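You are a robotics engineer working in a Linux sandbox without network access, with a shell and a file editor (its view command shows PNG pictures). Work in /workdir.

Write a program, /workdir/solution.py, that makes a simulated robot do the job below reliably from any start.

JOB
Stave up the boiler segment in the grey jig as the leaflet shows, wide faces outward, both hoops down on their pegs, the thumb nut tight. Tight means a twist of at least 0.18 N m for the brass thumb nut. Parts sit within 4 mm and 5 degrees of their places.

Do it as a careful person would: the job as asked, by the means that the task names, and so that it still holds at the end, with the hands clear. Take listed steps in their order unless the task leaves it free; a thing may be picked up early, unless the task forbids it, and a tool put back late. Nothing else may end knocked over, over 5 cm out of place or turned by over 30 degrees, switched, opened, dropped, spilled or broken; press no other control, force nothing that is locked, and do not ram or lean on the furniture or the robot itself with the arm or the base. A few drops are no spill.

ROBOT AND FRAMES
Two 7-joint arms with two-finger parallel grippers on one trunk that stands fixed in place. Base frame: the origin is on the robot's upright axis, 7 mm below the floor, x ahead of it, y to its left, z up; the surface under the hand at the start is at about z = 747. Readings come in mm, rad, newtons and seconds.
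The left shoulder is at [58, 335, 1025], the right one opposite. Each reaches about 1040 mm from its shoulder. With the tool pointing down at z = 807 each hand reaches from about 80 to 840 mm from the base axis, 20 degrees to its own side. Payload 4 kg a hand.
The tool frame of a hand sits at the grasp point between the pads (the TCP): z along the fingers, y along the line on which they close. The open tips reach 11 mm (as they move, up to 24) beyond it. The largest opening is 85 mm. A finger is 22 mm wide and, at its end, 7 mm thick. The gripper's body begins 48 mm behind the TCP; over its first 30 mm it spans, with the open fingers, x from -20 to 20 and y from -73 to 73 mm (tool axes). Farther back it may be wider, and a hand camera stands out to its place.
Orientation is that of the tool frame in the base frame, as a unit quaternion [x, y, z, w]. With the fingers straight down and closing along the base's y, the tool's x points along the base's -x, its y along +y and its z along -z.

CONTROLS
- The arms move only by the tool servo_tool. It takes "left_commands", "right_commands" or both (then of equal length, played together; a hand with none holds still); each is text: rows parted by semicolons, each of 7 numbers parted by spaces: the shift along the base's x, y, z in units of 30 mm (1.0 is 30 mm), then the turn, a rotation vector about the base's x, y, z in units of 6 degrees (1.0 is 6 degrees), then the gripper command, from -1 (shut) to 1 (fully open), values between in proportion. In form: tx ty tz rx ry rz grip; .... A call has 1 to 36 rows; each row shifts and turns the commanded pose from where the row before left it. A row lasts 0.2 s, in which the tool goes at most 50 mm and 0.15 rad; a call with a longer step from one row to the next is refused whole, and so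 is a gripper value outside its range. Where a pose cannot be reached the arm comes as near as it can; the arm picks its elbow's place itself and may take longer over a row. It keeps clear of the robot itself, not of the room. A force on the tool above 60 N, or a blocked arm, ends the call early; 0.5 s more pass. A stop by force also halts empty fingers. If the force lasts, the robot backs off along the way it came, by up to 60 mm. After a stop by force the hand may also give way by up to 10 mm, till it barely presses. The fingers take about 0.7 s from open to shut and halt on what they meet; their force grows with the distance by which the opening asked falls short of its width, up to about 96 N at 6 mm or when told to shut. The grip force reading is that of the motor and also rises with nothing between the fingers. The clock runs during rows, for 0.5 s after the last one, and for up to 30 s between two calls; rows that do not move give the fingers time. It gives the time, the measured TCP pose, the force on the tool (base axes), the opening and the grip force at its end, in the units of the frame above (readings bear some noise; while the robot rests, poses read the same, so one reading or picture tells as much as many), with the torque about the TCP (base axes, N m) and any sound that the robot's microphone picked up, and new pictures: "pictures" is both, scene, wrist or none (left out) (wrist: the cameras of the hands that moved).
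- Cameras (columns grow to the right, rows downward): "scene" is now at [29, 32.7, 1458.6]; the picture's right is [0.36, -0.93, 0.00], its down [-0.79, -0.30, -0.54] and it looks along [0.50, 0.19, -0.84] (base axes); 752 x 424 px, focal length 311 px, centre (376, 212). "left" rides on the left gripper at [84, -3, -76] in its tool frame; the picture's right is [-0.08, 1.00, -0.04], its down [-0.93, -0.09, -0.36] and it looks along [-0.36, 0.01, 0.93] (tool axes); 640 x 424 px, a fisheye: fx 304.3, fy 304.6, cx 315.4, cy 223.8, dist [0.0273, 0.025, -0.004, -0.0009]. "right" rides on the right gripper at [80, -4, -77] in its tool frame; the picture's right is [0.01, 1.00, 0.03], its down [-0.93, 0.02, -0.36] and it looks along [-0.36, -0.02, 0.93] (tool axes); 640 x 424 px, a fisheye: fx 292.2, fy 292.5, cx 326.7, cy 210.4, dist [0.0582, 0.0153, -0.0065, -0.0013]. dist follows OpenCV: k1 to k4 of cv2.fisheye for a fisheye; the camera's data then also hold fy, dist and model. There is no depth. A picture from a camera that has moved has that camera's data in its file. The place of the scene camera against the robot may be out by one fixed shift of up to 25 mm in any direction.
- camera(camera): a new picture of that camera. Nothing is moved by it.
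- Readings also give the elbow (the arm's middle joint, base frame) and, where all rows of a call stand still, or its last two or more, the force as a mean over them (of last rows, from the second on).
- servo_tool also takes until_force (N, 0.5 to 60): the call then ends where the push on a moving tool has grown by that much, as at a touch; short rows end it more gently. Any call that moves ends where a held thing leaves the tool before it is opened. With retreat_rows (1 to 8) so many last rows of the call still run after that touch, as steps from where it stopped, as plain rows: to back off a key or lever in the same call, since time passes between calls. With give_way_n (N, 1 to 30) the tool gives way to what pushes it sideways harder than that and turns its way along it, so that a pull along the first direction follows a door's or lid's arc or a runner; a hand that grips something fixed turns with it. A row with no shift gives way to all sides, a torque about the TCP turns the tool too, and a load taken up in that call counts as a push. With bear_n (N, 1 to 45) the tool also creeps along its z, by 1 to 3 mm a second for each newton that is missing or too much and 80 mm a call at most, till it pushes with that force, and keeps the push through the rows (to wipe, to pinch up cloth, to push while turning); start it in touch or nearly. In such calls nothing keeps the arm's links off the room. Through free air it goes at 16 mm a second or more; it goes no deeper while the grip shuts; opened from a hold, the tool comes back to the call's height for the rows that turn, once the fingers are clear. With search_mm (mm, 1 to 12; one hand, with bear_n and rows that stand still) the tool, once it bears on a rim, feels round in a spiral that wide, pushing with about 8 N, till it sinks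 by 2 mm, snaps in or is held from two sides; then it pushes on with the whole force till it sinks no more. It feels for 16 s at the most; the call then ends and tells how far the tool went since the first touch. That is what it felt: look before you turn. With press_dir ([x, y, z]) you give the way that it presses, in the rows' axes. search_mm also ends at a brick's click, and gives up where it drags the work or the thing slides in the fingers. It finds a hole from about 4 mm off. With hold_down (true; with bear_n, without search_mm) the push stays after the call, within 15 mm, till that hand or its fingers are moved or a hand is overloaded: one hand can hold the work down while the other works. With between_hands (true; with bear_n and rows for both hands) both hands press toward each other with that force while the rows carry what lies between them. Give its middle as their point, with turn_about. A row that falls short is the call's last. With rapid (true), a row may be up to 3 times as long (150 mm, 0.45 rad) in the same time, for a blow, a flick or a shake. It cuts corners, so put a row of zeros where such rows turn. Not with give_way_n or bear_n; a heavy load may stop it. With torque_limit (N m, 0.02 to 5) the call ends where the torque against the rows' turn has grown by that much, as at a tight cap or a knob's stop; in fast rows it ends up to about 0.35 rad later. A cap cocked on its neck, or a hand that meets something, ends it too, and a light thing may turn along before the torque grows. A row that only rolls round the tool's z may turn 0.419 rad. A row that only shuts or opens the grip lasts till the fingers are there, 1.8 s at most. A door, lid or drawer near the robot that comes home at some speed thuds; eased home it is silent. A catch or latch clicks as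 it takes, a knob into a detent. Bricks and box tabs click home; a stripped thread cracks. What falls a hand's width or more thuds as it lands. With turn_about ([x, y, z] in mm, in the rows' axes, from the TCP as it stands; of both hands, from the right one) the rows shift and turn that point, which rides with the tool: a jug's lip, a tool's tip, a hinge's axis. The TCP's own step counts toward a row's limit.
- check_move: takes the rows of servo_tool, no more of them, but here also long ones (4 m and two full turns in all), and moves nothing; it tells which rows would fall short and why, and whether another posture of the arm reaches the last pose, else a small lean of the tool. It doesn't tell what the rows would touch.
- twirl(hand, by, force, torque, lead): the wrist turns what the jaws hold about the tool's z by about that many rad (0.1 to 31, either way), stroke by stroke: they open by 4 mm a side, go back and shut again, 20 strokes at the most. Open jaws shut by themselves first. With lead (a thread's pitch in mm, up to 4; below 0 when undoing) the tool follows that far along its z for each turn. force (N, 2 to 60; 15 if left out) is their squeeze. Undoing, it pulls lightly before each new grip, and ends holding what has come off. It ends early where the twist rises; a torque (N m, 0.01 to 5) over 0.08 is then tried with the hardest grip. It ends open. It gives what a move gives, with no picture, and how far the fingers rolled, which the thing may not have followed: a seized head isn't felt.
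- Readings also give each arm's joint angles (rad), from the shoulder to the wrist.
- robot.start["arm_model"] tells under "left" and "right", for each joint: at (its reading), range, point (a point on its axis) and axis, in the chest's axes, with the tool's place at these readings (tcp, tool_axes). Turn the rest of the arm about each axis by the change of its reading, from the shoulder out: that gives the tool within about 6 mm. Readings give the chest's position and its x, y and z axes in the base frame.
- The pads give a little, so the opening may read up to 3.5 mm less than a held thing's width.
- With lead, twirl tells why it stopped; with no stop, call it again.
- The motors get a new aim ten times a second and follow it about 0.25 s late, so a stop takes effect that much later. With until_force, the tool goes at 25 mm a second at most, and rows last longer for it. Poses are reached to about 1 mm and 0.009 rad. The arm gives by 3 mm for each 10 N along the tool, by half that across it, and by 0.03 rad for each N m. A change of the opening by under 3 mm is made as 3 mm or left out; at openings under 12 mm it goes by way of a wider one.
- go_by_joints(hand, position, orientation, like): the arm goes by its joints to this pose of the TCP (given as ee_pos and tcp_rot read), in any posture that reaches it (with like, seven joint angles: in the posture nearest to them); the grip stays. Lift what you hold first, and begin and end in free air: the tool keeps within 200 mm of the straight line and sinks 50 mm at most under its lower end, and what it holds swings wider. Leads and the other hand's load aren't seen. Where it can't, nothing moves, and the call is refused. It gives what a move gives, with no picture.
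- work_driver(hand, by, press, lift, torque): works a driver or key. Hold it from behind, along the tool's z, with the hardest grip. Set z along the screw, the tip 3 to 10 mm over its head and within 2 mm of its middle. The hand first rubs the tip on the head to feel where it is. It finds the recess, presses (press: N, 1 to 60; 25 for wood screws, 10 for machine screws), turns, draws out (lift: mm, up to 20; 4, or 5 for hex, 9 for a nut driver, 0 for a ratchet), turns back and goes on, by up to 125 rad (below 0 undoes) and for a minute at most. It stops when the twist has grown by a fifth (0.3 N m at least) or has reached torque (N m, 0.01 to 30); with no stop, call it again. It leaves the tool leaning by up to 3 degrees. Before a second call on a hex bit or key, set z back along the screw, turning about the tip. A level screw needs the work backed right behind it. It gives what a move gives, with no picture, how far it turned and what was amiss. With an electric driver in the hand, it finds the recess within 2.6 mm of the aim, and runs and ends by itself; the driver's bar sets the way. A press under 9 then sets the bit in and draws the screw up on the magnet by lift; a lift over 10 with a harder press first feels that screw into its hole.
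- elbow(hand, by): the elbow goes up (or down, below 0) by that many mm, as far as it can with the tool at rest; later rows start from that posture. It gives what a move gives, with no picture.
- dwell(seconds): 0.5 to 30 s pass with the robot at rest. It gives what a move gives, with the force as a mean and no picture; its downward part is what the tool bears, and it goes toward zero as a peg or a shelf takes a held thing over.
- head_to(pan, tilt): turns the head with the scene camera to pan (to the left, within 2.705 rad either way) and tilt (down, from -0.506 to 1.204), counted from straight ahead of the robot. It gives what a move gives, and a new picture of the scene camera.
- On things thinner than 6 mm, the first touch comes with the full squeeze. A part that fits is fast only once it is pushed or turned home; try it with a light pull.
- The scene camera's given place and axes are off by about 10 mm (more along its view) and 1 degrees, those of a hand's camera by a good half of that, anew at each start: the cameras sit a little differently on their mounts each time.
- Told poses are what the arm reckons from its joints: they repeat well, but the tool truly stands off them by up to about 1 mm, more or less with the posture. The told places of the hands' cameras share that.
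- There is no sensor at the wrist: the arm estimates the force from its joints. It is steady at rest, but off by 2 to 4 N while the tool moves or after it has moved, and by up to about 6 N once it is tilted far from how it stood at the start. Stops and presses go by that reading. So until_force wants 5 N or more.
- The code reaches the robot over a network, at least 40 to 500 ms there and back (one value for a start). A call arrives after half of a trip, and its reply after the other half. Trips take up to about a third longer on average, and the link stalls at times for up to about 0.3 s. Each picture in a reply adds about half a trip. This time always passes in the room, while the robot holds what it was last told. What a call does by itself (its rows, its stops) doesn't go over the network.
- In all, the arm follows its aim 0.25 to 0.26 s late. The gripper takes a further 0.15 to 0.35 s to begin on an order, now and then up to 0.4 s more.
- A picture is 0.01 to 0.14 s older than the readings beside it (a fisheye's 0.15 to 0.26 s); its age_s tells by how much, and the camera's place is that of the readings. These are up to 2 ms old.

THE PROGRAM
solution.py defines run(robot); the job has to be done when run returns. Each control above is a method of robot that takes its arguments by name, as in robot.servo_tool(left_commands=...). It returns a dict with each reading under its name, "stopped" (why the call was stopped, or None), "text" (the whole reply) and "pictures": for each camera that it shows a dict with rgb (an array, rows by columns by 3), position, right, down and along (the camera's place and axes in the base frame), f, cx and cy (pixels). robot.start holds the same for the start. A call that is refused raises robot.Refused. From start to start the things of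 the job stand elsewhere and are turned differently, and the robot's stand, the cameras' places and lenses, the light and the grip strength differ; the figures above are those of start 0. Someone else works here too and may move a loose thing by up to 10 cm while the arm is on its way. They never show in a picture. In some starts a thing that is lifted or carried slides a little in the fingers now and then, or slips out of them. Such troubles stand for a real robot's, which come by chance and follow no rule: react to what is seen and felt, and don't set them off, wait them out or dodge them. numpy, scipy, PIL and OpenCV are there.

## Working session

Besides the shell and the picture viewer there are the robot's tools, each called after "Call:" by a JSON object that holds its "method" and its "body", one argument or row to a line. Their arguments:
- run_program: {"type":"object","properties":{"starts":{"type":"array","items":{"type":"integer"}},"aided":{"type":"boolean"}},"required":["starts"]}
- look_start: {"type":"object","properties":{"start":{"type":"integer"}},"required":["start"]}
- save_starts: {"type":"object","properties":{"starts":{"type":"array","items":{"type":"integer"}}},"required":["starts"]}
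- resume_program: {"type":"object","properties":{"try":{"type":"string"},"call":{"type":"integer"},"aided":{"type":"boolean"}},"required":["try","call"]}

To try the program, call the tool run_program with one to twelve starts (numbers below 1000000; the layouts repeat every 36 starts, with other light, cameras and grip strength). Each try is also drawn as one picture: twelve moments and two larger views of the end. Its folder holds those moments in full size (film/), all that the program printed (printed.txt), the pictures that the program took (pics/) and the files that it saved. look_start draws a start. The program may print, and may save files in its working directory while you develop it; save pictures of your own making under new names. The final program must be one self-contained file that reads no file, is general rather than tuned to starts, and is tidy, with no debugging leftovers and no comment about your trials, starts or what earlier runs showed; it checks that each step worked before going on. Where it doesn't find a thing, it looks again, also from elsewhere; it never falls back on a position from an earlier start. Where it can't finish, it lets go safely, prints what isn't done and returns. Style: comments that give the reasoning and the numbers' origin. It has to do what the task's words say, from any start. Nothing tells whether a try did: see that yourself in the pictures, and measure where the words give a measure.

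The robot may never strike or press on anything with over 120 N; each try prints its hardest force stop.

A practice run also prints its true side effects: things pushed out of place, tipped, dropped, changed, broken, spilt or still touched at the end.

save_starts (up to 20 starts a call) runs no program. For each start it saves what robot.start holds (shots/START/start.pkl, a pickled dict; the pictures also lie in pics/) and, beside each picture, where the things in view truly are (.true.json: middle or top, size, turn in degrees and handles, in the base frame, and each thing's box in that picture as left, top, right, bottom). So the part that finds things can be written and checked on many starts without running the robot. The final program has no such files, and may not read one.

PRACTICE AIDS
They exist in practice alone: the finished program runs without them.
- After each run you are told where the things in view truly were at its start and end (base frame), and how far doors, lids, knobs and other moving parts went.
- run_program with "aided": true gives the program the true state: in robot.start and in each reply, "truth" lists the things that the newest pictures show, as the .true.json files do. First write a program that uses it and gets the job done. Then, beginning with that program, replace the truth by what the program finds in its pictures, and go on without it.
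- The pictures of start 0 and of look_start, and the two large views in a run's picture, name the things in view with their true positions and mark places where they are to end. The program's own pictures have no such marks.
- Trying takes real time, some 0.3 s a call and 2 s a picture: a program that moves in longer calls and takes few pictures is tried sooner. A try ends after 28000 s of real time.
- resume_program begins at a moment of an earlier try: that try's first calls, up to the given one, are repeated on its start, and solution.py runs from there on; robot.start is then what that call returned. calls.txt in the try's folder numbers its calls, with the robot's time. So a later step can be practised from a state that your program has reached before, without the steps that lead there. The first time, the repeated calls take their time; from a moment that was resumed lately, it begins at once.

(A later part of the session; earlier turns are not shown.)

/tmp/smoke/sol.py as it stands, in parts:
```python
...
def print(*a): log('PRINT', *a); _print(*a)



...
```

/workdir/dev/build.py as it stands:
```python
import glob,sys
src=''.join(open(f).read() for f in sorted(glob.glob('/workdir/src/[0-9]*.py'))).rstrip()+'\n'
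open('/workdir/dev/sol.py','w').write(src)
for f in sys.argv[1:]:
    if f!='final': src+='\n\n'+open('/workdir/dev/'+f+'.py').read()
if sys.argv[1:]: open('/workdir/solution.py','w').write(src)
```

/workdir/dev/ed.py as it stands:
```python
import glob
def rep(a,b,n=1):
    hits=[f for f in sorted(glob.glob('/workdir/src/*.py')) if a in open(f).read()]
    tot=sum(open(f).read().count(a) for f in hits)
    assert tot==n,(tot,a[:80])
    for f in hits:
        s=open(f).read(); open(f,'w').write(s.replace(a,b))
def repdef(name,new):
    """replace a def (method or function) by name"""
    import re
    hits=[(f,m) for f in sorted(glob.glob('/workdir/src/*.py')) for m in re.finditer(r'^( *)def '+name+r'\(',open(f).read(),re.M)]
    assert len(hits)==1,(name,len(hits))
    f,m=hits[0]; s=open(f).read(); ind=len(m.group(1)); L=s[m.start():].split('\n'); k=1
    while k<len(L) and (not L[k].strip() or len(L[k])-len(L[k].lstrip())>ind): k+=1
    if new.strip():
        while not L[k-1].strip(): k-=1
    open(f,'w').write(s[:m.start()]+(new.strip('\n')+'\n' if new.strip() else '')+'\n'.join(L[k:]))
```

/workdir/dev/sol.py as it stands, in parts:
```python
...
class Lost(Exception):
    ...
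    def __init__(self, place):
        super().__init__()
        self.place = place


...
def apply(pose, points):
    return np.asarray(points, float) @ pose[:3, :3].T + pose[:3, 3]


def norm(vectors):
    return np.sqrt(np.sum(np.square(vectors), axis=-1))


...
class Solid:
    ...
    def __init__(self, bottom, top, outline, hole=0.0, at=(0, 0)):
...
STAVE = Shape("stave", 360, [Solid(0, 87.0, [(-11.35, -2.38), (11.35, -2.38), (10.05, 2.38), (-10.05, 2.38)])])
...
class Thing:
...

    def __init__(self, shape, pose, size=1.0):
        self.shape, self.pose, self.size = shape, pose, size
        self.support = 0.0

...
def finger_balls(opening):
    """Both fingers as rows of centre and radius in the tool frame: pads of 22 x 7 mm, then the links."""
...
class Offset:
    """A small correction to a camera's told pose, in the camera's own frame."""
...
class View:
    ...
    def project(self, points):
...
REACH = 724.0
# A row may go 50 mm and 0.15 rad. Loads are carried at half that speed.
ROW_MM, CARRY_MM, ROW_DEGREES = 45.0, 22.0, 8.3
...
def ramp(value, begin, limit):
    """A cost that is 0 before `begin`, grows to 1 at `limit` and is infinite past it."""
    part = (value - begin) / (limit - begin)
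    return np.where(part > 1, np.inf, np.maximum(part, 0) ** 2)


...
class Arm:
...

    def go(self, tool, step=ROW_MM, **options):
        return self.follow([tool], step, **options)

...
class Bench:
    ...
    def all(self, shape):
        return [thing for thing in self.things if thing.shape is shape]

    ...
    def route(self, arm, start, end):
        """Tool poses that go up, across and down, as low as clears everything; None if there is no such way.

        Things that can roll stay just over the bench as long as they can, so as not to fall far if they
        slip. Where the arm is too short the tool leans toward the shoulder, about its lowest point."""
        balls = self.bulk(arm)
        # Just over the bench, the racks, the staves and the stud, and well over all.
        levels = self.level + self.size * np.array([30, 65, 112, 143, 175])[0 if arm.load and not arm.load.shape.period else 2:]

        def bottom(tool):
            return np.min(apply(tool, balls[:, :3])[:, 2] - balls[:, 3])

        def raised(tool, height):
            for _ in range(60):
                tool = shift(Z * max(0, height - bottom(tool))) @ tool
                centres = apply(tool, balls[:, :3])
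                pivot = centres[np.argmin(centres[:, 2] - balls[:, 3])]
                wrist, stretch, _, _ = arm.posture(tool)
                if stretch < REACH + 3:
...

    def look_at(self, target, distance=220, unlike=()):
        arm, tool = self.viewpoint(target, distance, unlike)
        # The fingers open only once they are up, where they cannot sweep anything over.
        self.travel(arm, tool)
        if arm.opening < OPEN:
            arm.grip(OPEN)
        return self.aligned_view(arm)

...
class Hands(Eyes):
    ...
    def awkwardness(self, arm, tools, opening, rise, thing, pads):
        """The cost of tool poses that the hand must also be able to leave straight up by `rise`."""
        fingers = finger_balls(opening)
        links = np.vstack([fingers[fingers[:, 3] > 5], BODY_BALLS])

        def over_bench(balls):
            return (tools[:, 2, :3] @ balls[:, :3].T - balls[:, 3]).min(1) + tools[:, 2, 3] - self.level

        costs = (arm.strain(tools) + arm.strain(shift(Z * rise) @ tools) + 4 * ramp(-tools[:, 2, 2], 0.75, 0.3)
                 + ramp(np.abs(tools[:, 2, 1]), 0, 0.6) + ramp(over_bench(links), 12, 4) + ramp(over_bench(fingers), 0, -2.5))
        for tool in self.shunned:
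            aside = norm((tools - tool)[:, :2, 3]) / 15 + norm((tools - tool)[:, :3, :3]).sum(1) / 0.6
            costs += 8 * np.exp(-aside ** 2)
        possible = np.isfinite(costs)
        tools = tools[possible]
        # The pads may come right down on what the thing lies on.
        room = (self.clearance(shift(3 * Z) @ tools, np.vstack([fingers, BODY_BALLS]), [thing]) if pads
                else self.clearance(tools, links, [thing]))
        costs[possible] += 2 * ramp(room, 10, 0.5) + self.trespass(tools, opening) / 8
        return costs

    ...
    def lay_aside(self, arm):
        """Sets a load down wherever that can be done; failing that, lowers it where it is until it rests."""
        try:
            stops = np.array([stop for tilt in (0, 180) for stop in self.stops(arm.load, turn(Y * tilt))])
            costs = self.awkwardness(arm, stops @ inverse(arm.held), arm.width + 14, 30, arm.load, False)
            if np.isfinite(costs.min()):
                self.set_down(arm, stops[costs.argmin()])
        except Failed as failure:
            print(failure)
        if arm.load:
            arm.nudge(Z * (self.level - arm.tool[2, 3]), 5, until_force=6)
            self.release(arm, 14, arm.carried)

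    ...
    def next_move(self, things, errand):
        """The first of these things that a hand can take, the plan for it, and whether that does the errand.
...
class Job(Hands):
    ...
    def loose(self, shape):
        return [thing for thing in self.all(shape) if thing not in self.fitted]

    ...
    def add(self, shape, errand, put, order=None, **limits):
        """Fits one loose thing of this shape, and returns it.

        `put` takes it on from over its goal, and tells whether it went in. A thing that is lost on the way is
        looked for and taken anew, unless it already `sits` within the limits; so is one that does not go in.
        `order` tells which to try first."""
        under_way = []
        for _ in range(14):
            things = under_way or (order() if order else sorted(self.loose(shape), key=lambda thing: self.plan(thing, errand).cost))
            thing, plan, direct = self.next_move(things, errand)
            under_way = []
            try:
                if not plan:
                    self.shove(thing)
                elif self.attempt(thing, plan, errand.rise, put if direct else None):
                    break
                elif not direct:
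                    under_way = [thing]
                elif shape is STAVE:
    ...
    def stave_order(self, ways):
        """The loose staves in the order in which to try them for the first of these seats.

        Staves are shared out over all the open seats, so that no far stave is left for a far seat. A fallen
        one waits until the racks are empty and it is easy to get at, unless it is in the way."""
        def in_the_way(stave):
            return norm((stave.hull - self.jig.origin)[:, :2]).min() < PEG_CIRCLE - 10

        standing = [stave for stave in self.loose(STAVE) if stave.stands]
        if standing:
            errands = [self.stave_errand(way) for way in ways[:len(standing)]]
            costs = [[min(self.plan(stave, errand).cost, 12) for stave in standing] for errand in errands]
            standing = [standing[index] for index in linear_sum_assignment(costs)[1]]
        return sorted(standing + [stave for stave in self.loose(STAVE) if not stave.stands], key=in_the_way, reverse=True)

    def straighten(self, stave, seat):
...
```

```bash
cd /workdir/dev; cat > /tmp/t.py <<'EOF'
from ed import *
rep('''        levels = self.level + self.size * np.array([30, 65, 112, 143, 175])[0 if arm.load and not arm.load.shape.period else 2:]
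''','''        levels = self.level + self.size * np.array([30, 65, 112, 143, 175])
        if not arm.load or arm.load.shape.period:
            levels = levels[2:]
''')
rep('''                 + ramp(np.abs(tools[:, 2, 1]), 0, 0.6) + ramp(over_bench(links), 12, 4) + ramp(over_bench(fingers), 0, -2.5))
''','''                 + ramp(np.abs(tools[:, 2, 1]), 0, 0.6)
                 + ramp(over_bench(links), 12, 4) + ramp(over_bench(fingers), 0, -2.5))
''')
rep('''        under_way = []
        for _ in range(14):
            things = under_way or (order() if order else sorted(self.loose(shape), key=lambda thing: self.plan(thing, errand).cost))
            thing, plan, direct = self.next_move(things, errand)
''','''        def easiest_first():
            return sorted(self.loose(shape), key=lambda thing: self.plan(thing, errand).cost)

        order, under_way = order or easiest_first, []
        for _ in range(14):
            thing, plan, direct = self.next_move(under_way or order(), errand)
''')
rep('''        return sorted(standing + [stave for stave in self.loose(STAVE) if not stave.stands], key=in_the_way, reverse=True)
''','''        fallen = [stave for stave in self.loose(STAVE) if not stave.stands]
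        return sorted(standing + fallen, key=in_the_way, reverse=True)
''')
EOF
python3 - < /tmp/t.py; python3 build.py; python3 lint.py; grep -n 'wrap(' sol.py; sed -n 1082,1090p sol.py; cat > /tmp/t.py <<'EOF'
import ast
t=ast.parse(open('sol.py').read())
calls=[n for n in ast.walk(t) if isinstance(n,ast.Call)]
cls={f:c.name for c in ast.walk(t) if isinstance(c,ast.ClassDef) for f in c.body}
for f in ast.walk(t):
    if isinstance(f,ast.FunctionDef) and f.args.defaults:
        name=cls[f] if f.name=='__init__' else f.name
        args=[a.arg for a in f.args.args if a.arg!='self']
        cs=[c for c in calls if getattr(c.func,'id',getattr(c.func,'attr',None))==name]
        for i,a in list(enumerate(args))[-len(f.args.defaults):]:
            given=[len(c.args)>i or any(k.arg in (a,None) for k in c.keywords) for c in cs]
            if not any(given): print('never given',name,a)
            if all(given): print('always given',name,a)
EOF
python3 - < /tmp/t.py; cat ../src/2_vision.py
```

```text
unused local edges eye
undefined set()
self? set()
blank 1087
81:def wrap(degrees, period=360):
913:        short_way = wrap(last_yaw - first_yaw)
        if self.jig.support < SURE:
            raise Failed("the views of the jig do not agree")



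# ----------------------------------------------------------------------------------------------
# Finding the parts
# ----------------------------------------------------------------------------------------------

never given wrap period
always given Thing size
always given View tool
always given View opening
always given follow rest
always given go step
always given look_at distance
# ----------------------------------------------------------------------------------------------
# Seeing
# ----------------------------------------------------------------------------------------------

# Shares of a model's edge points that find an edge: a chance fit over several views stays under SURE.
# LIKELY is enough for a thing that is expected at just that place.
SURE, LIKELY = 0.56, 0.42
# The same for `outlined`: a chance fit stays under PLAIN, a true one in dim light is still over FAINT.
PLAIN, FAINT = 0.45, 0.36


def sample(image, pixels, how=cv2.INTER_LINEAR):
    pixels = pixels.astype(np.float32)
    return cv2.remap(image, pixels[..., 0], pixels[..., 1], how)


class Offset:
    """A small correction to a camera's told pose, in the camera's own frame."""

    def __init__(self):
        self.pose = np.eye(4)


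class View:
    """One picture with its camera. `mount` is shared by a camera's views, `drift` is this view's own."""

    def __init__(self, picture, mount, tool=None, opening=None):
        left, _, right = np.linalg.svd(np.array([picture[key] for key in ("right", "down", "along")]).T)
        self.told = frame(left @ right, picture["position"])
        self.mount, self.drift, self.tool = mount, Offset(), tool
        self.focal = np.array([picture["f"], picture.get("fy", picture["f"])])
        self.centre = np.array([picture["cx"], picture["cy"]])
        self.bend = picture.get("dist") if picture.get("model") == "fisheye" else None
        self.rgb = np.array(picture["rgb"], np.uint8)
        self.clear = self._clear_part(opening)

    def _clear_part(self, opening):
        """The pixels that show the room: not the border, the fisheye's dark rim or the own fingers."""
        rows, columns = np.indices(self.rgb.shape[:2])
        clear = np.zeros(rows.shape, np.uint8)
        clear[4:-4, 4:-4] = 1
        if self.tool is not None:
            clear[np.hypot(columns - self.centre[0], rows - self.centre[1]) > 305] = 0
            balls = finger_balls(opening)
            centres = apply(self.tool, balls[:, :3])
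            radii = self.focal[0] * balls[:, 3] / norm(centres - self.eye) + 2
            for pixel, radius in zip(self.project(centres), radii):
                cv2.circle(clear, tuple(np.rint(pixel).astype(int).tolist()), int(radius), 0, -1)
        return clear

    @property
    def pose(self):
        return self.told @ self.mount.pose @ self.drift.pose

    @property
    def eye(self):
        return self.pose[:3, 3]

    def project(self, points):
        seen = apply(inverse(self.pose), points)
        if self.bend is None:
            return self.centre + self.focal * seen[..., :2] / np.maximum(seen[..., 2:], 1e-3)
        off_axis = norm(seen[..., :2]) + 1e-9
        theta = np.arctan2(off_axis, seen[..., 2])
        bent = theta * np.polyval([*self.bend[::-1], 1], np.minimum(theta, 1.4) ** 2)
        return self.centre + self.focal * seen[..., :2] * (bent / off_axis)[..., None]

    def shows(self, points):
        return sample(self.clear, self.project(np.atleast_2d(points))[None], cv2.INTER_NEAREST)[0] > 0

    def edge_map(self, blur, known):
        """Per pixel: the doubled angle of the edge there as a vector of length 0 to 1, and 1 if clear.

        Each edge is scaled by its own contrast, so that light and colours hardly matter. The edges of
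        the known things are left out."""
        image = cv2.GaussianBlur(self.rgb.astype(np.float32), (0, 0), 0.8)
        dx, dy = (cv2.Scharr(image, -1, *order) / 32 for order in ((1, 0), (0, 1)))
        xx, xy, yy = (np.einsum("ijk,ijk->ij", a, b) for a, b in ((dx, dx), (dx, dy), (dy, dy)))
        grain = 4 * np.median((xx + yy)[self.clear > 0]) + 4
        contrast = cv2.dilate(xx + yy, np.ones((3, 3))) + grain
        edges = np.dstack([xx - yy, 2 * xy]) * (self.clear / contrast)[..., None]
        for thing in known:
            points, tangents = thing.edges(self.eye, known)
            dashes = self.project(np.stack([points - 4 * tangents, points + 4 * tangents], 1))
            cv2.polylines(edges, list(np.rint(dashes).astype(np.int32)), False, (0, 0), 3)
        edges = cv2.GaussianBlur(edges, (0, 0), blur) * np.hypot(1, blur / 0.8)
        return np.dstack([edges / np.maximum(1, norm(edges))[..., None], self.clear]).astype(np.float32)

    def nearest_edges(self, pixels, normals, reach):
        """Along each normal: how far off the best edge within reach lies, and its weight from 0 to 1."""
        steps = np.arange(-reach - 1, reach + 1.01, 0.5)
        lines = pixels[:, None] + normals[:, None] * steps[:, None]
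        image = cv2.GaussianBlur(self.rgb.astype(np.float32), (0, 0), 0.5)
        along = normals[:, None, ::-1] * (-1, 1)
        profile = np.mean([sample(image, lines + along * aside, cv2.INTER_CUBIC)
                           for aside in (-1.5, -0.5, 0.5, 1.5)], axis=0)
        slope = norm(profile[:, 2:] - profile[:, :-2])
        before, here, after = slope[:, :-2], slope[:, 1:-1], slope[:, 2:]
        merit = np.sqrt(here) * (here > before) * (here >= after) * np.exp(-0.7 * (steps[2:-2] / reach) ** 2)
        best = np.arange(len(pixels)), merit.argmax(1)
        vertex = 0.25 * (before - after)[best] / np.minimum((before - 2 * here + after)[best], -1e-6)
        # Grain alone makes slopes of about 4 grey levels a pixel.
        weight = np.clip((here[best] - 4) / 8, 0, 1) * (merit[best] > 0)
        return steps[2:-2][best[1]] + np.clip(vertex, -0.5, 0.5), weight

    def match(self, thing, others, reach):
        """Pairs the thing's visible edge points with edges of the picture.

        Returns the points, how many pixels each moves across its edge per mm, the misses and the weights."""
        points, tangents = thing.edges(self.eye, others)
        if len(points):
            keep = self.shows(points) & (np.abs(np.sum(tangents * unit(points - self.eye), 1)) < 0.99)
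            points, tangents = points[keep], tangents[keep]
        if not len(points):
            return points, points, np.zeros(0), np.zeros(0)
        pixels = self.project(points)
        rates = (self.project(points[:, None] + 0.01 * np.eye(3)) - pixels[:, None]) / 0.01
        normals = unit(np.einsum("ij,ijk->ik", tangents, rates))[:, ::-1] * (-1, 1)
        return (points, np.einsum("ijk,ik->ij", rates, normals), *self.nearest_edges(pixels, normals, reach))


class Freedom:
    """Lets a fit move a Thing or an Offset. `spread` is the doubt about its present pose: shifts and
    turns along the axes of `basis` (a camera's own for an Offset), then the relative size."""

    def __init__(self, target, shifts, turns, basis=None, size=0.0):
        self.target, self.basis = target, basis
        self.spread = np.r_[np.broadcast_to(shifts, 3), np.radians(np.broadcast_to(turns, 3)), size]
        if basis is None and isinstance(target, Thing):
            self.basis = shift(target.middle)

    def effect(self, thing, view, points, rates):
        """Pixels that the matched points move for one spread of each freedom."""
        if self.target is thing:
            basis, sign = self.basis, 1
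        elif self.target is view.mount or self.target is view.drift:
            basis, sign = view.pose, -1
        else:
            return np.zeros((len(points), 7))
        moments = np.cross(points - basis[:3, 3], rates)
        growth = np.sum((points - thing.origin) * rates, 1)
        return sign * np.c_[rates @ basis[:3, :3], moments @ basis[:3, :3], growth] * self.spread

    def move(self, step):
        step = step * self.spread
        change = shift(step[:3]) @ turn(np.degrees(step[3:6]))
        if self.basis is None:
            self.target.pose = self.target.pose @ change
        else:
            self.target.pose = self.basis @ change @ inverse(self.basis) @ self.target.pose
            self.target.size *= 1 + step[6]


def fit(things, views, freedoms, others=(), reaches=(4, 3, 2, 1.5)):
    """Moves what is free until the things' edges lie on the pictures' edges (robust least squares).

    Leaves in each thing's `support` the share of its visible edge points that found an edge."""
    moved = np.zeros(7 * len(freedoms))
    for reach in reaches:
        matches = [(thing, view, *view.match(thing, [*things, *others], reach)) for thing in things for view in views]
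        effects = np.vstack([np.hstack([freedom.effect(*match[:4]) for freedom in freedoms]) for match in matches])
        misses, weights = (np.concatenate([match[column] for match in matches]) for column in (4, 5))
        step = np.zeros_like(moved)
        for tolerance in reach * (0.2 + 0.5 ** np.arange(1, 8)):
            weighted = effects.T * (2 * weights / (1 + ((misses - effects @ step) / tolerance) ** 2))
            step = np.linalg.solve(weighted @ effects + np.eye(len(step)), weighted @ misses - moved)
        moved += step
        for freedom, part in zip(freedoms, step.reshape(-1, 7)):
            freedom.move(part)
    hits = weights * (np.abs(misses - effects @ step) < 0.8)
    for thing in things:
        own = np.concatenate([np.full(len(match[2]), match[0] is thing) for match in matches])
        thing.support = hits[own].sum() / max(own.sum(), 12)


def outlined(thing, views, others):
    """From 0 to 1, how well the views show the thing's edges, as a whole and on its weakest side.

    A false fit along the edge of a tray or the bench has its long sides but no ends."""
    matches = [view.match(thing, others, 1.5) for view in views]
    points, rates, misses, weights = (np.concatenate(column) for column in zip(*matches))
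    outward = rates @ thing.pose[:3, :3] * np.sum(rates * (points - thing.middle), 1)[:, None]
    sides, hits = np.c_[outward, -outward].argmax(1), weights * np.exp(-misses ** 2)
    counts = np.bincount(sides, minlength=6)
    shares = (np.bincount(sides, hits, 6) / (counts + 3))[counts >= min(12, np.sort(counts)[2])]
    return np.sqrt(shares.min() * hits.sum() / (len(hits) + 25))


def fitted_top(stave, views, others, leans=(0,)):
    """The top of a standing stave, fitted by itself. Its support is brought to the scale of `outlined`."""
    tops = [Thing(STAVE_TOP, stave.pose @ turn(X * lean), stave.size) for lean in leans]
    for top in tops:
        fit([top], views, [Freedom(top, (0.3, 0.3, 0.5), (1, 0.3, 2), top.pose)], others, (3, 2, 1.5))
        top.support -= 0.28
    return max(tops, key=lambda top: top.support)


def refined(thing, views, others):
    """The best of several fits that start a few mm apart: a single fit may settle on the wrong edges."""
    flips = (0, 180) if thing.shape is STAVE else (0,)
    for step in (6, 3):
        # Most things come to rest flat on one of their faces.
        normal = max([*thing.pose[:3, :3].T, *-thing.pose[:3, :3].T], key=lambda axis: axis[2])
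        flat = turn(swing(normal, Z), thing.middle) @ thing.pose
        poses = [thing.pose @ shift(step * way) for way in (0 * Z, X, -X, Y, -Y, Z, -Z)]
        poses += [shift(step * way) @ flat for way in (0 * Z, Z, -Z)]
        poses += [turn(1.5 * step * way, thing.middle) @ thing.pose for way in (X, -X, Y, -Y) if thing.shape is HOOP]
        guesses = [thing.at(pose @ turn(Z * flip)) for pose in poses for flip in flips]
        for guess in guesses:
            fit([guess], views, [Freedom(guess, 3, 8)], others, (4, 3, 2, 1.5, 1.5))
            guess.support += outlined(guess, views, others)
        thing = max(guesses, key=lambda guess: guess.support)
    thing.support = outlined(thing, views, others)
    if thing.shape is STAVE and thing.stands:
        thing.support = max(thing.support, fitted_top(thing, views, others).support)
    return thing


def bevel(stave, view):
    """How much crisper the ends of a stave's top look along the model's bevels than along the opposite ones.

    It is in grey levels, and below 0 if the wide face is on the other side. Grain alone gives up to 1."""
    image = cv2.GaussianBlur(view.rgb.astype(np.float32), (0, 0), 0.6)
    (wide, near), (narrow, far) = STAVE.solids[0].corners[1:3]
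    across, total = np.linspace(-1.7, 1.7, 7)[:, None], 0
    for end, slant in itertools.product((1, -1), repeat=2):
        along = (wide + narrow) / 2 + slant * across * (narrow - wide) / (far - near) + np.linspace(-2, 2, 17)
        points = stave.world(np.dstack(np.broadcast_arrays(end * along, across, STAVE.height)))
        profile = sample(image, view.project(points), cv2.INTER_CUBIC).mean(0)
        total += slant * norm(profile[2:] - profile[:-2]).max() * view.shows(points[3, 8])[0]
    return total


def drifts(views):
    """The arm's told pose is true to about half a mm, differently in each posture."""
    return [Freedom(view.drift, 0.4, 0.06) for view in views]


class EdgeSpace:
    """What several views say about edges over a patch of the bench, level by level.

    A cell holds a quadratic form whose value for a direction tells how well an edge in that direction,
    through that cell, agrees with the pictures. A shape is then tried at every cell at once."""

    PAIRS = ([0, 1, 2, 0, 0, 1], [0, 1, 2, 1, 2, 2])

    def __init__(self, views, patch, half, cell, known=(), quorum=2):
        self.views, self.patch, self.cell, self.known, self.levels = views, patch, cell, known, {}
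        # A cell that shows in fewer views than this counts for that much less.
        self.quorum = min(quorum, len(views))
        self.xs, self.ys = (np.arange(-side, side + cell, cell) for side in np.broadcast_to(half, 2))
        self.maps = [view.edge_map(max(0.6, 0.6 * cell * view.focal[0] / (view.eye[2] - patch[2, 3])), known)
                     for view in views]

    def level(self, index):
        if index not in self.levels:
            cells = np.dstack(np.broadcast_arrays(self.xs[None], self.ys[:, None], index * self.cell))
            total, count = 0, 0
            first, second = self.PAIRS
            for view, edge_map in zip(self.views, self.maps):
                seen = sample(edge_map, view.project(apply(self.patch, cells)))
                camera = inverse(self.patch) @ view.pose
                rays = unit(cells - camera[:3, 3]).astype(np.float32)
                right, down, along = camera[:3, :3].T.astype(np.float32)
                # The picture's right and down, carried from the optical axis over to each ray.
                carry = (rays + along) / (1.001 + rays @ along)[..., None]
                right, down = (axis - carry * (rays @ axis)[..., None] for axis in (right, down))
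                cosine, sine = seen[..., :1], seen[..., 1:2]
                total = total + (down[..., first] * (cosine * down - sine * right)[..., second]
                                 - right[..., first] * (cosine * right + sine * down)[..., second])
                count = count + seen[..., 2:]
            self.levels[index] = total / np.maximum(count, self.quorum)
            for thing in self.known:
                self.levels[index][thing.distance(apply(self.patch, cells)) < -self.cell] = (-1, -1, -1, 0, 0, 0)
        return self.levels[index]

    def scores(self, thing, heights):
        """How well the thing, posed over the patch's origin, fits when shifted to each height and cell."""
        eyes = [thing.middle + 300 * Z + 130 * heading(way) for way in (30, 150, 270)]
        points, tangents = (np.vstack(part) for part in zip(*(thing.edges(eye) for eye in eyes)))
        forms = tangents[:, self.PAIRS[0]] * tangents[:, self.PAIRS[1]] * (1, 1, 1, 2, 2, 2)
        cells, owner = np.unique(np.rint(points / self.cell).astype(int), axis=0, return_inverse=True)
        weights = np.zeros((len(cells), 6), np.float32)
        # From above an upright edge is seen much shortened, and counts that much less.
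        np.add.at(weights, owner.ravel(), forms / np.sum(1 - 0.75 * tangents[:, 2] ** 2))
        rim = np.abs(cells[:, :2]).max()
        rows, columns = len(self.ys) - 2 * rim, len(self.xs) - 2 * rim
        for height in heights:
            raised = cells + (rim, rim, round(height / self.cell))
            yield np.pad(sum(self.level(z)[y:y + rows, x:x + columns] @ weight
                             for (x, y, z), weight in zip(raised, weights)), rim)

    def search(self, thing, poses, count, heights=(0,)):
        """The best few unlike places for the thing in any of these poses, as new things with their score."""
        found = []
        for pose in poses:
            for height, scores in zip(heights, self.scores(thing.at(pose), heights)):
                peaks = np.argwhere((scores == cv2.dilate(scores, np.ones((9, 9)))) & (scores > 0.05))
                for row, column in peaks[np.argsort(-scores[tuple(peaks.T)])[:min(count, 6)]]:
                    found.append(thing.at(self.patch @ shift((self.xs[column], self.ys[row], height)) @ pose))
                    found[-1].support = scores[row, column]
        best = []
        for guess in sorted(found, key=lambda guess: -guess.support):
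            if len(best) < count and all(norm(guess.middle - other.middle) > 4 * self.cell
                                         or angle(guess.axis, other.axis) > 20 for other in best):
                best.append(guess)
        return best
```

```bash
cd /workdir/dev; grep -n 'view\.tool\|\.tool is' sol.py | head; cat > /tmp/t.py <<'EOF'
from ed import *
repdef('wrap','''
def wrap(degrees):
    return (degrees + 180) % 360 - 180
''')
rep("def __init__(self, picture, mount, tool=None, opening=None):","def __init__(self, picture, mount, tool, opening):")
rep("self.mount, self.drift, self.tool = mount, Offset(), tool","self.mount, self.drift = mount, Offset()")
rep("self._clear_part(opening)","self._clear_part(tool, opening)")
repdef('_clear_part','''
    def _clear_part(self, tool, opening):
        """The pixels that show the room: not the border, the fisheye's dark rim or the own fingers."""
        rows, columns = np.indices(self.rgb.shape[:2])
        clear = np.zeros(rows.shape, np.uint8)
        clear[4:-4, 4:-4] = 1
        clear[np.hypot(columns - self.centre[0], rows - self.centre[1]) > 305] = 0
        balls = finger_balls(opening)
        centres = apply(tool, balls[:, :3])
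        radii = self.focal[0] * balls[:, 3] / norm(centres - self.eye) + 2
        for pixel, radius in zip(self.project(centres), radii):
            cv2.circle(clear, tuple(np.rint(pixel).astype(int).tolist()), int(radius), 0, -1)
        return clear
''')
rep("def look_at(self, target, distance=220, unlike=()):","def look_at(self, target, distance, unlike=()):")
rep("def go(self, tool, step=ROW_MM, **options):","def go(self, tool, step, **options):")
rep("def __init__(self, shape, pose, size=1.0):","def __init__(self, shape, pose, size):")
rep("# A row may go 50 mm and 0.15 rad. Loads are carried at half that speed.","# A row may go 50 mm and 0.15 rad. Loads pass close over other things, and slower rows cut corners less.")
rep('''    except Failed as failure:
        print(f"Stopped, since {failure}. Not done: {', '.join(name for name, _ in steps)}.")
''','''    except Exception as trouble:
        # Whatever went wrong, the hands still have to let go and come clear.
        reason = trouble if isinstance(trouble, Failed) else f"{trouble!r} came up"
        print(f"Stopped, since {reason}. Not done: {', '.join(name for name, _ in steps)}.")
''')
rep('''        except Failed as failure:
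            print(failure)
''','''        except Failed as failure:
            print(f"Setting the load down on the spot, since {failure}.")
''')
f='/workdir/src/5_find.py'; s=open(f).read(); open(f,'w').write(s.lstrip('\n'))
import glob
for f in sorted(glob.glob('/workdir/src/*.py')):
    s=open(f).read(); open(f,'w').write(s.strip('\n')+'\n\n\n')
EOF
python3 - < /tmp/t.py; python3 build.py hooks; python3 lint.py; grep -n 'Thing(' sol.py | grep -v 'size\|1.02'
```

```text
372:        if self.tool is not None:
unused local edges eye
undefined set()
self? set()
```

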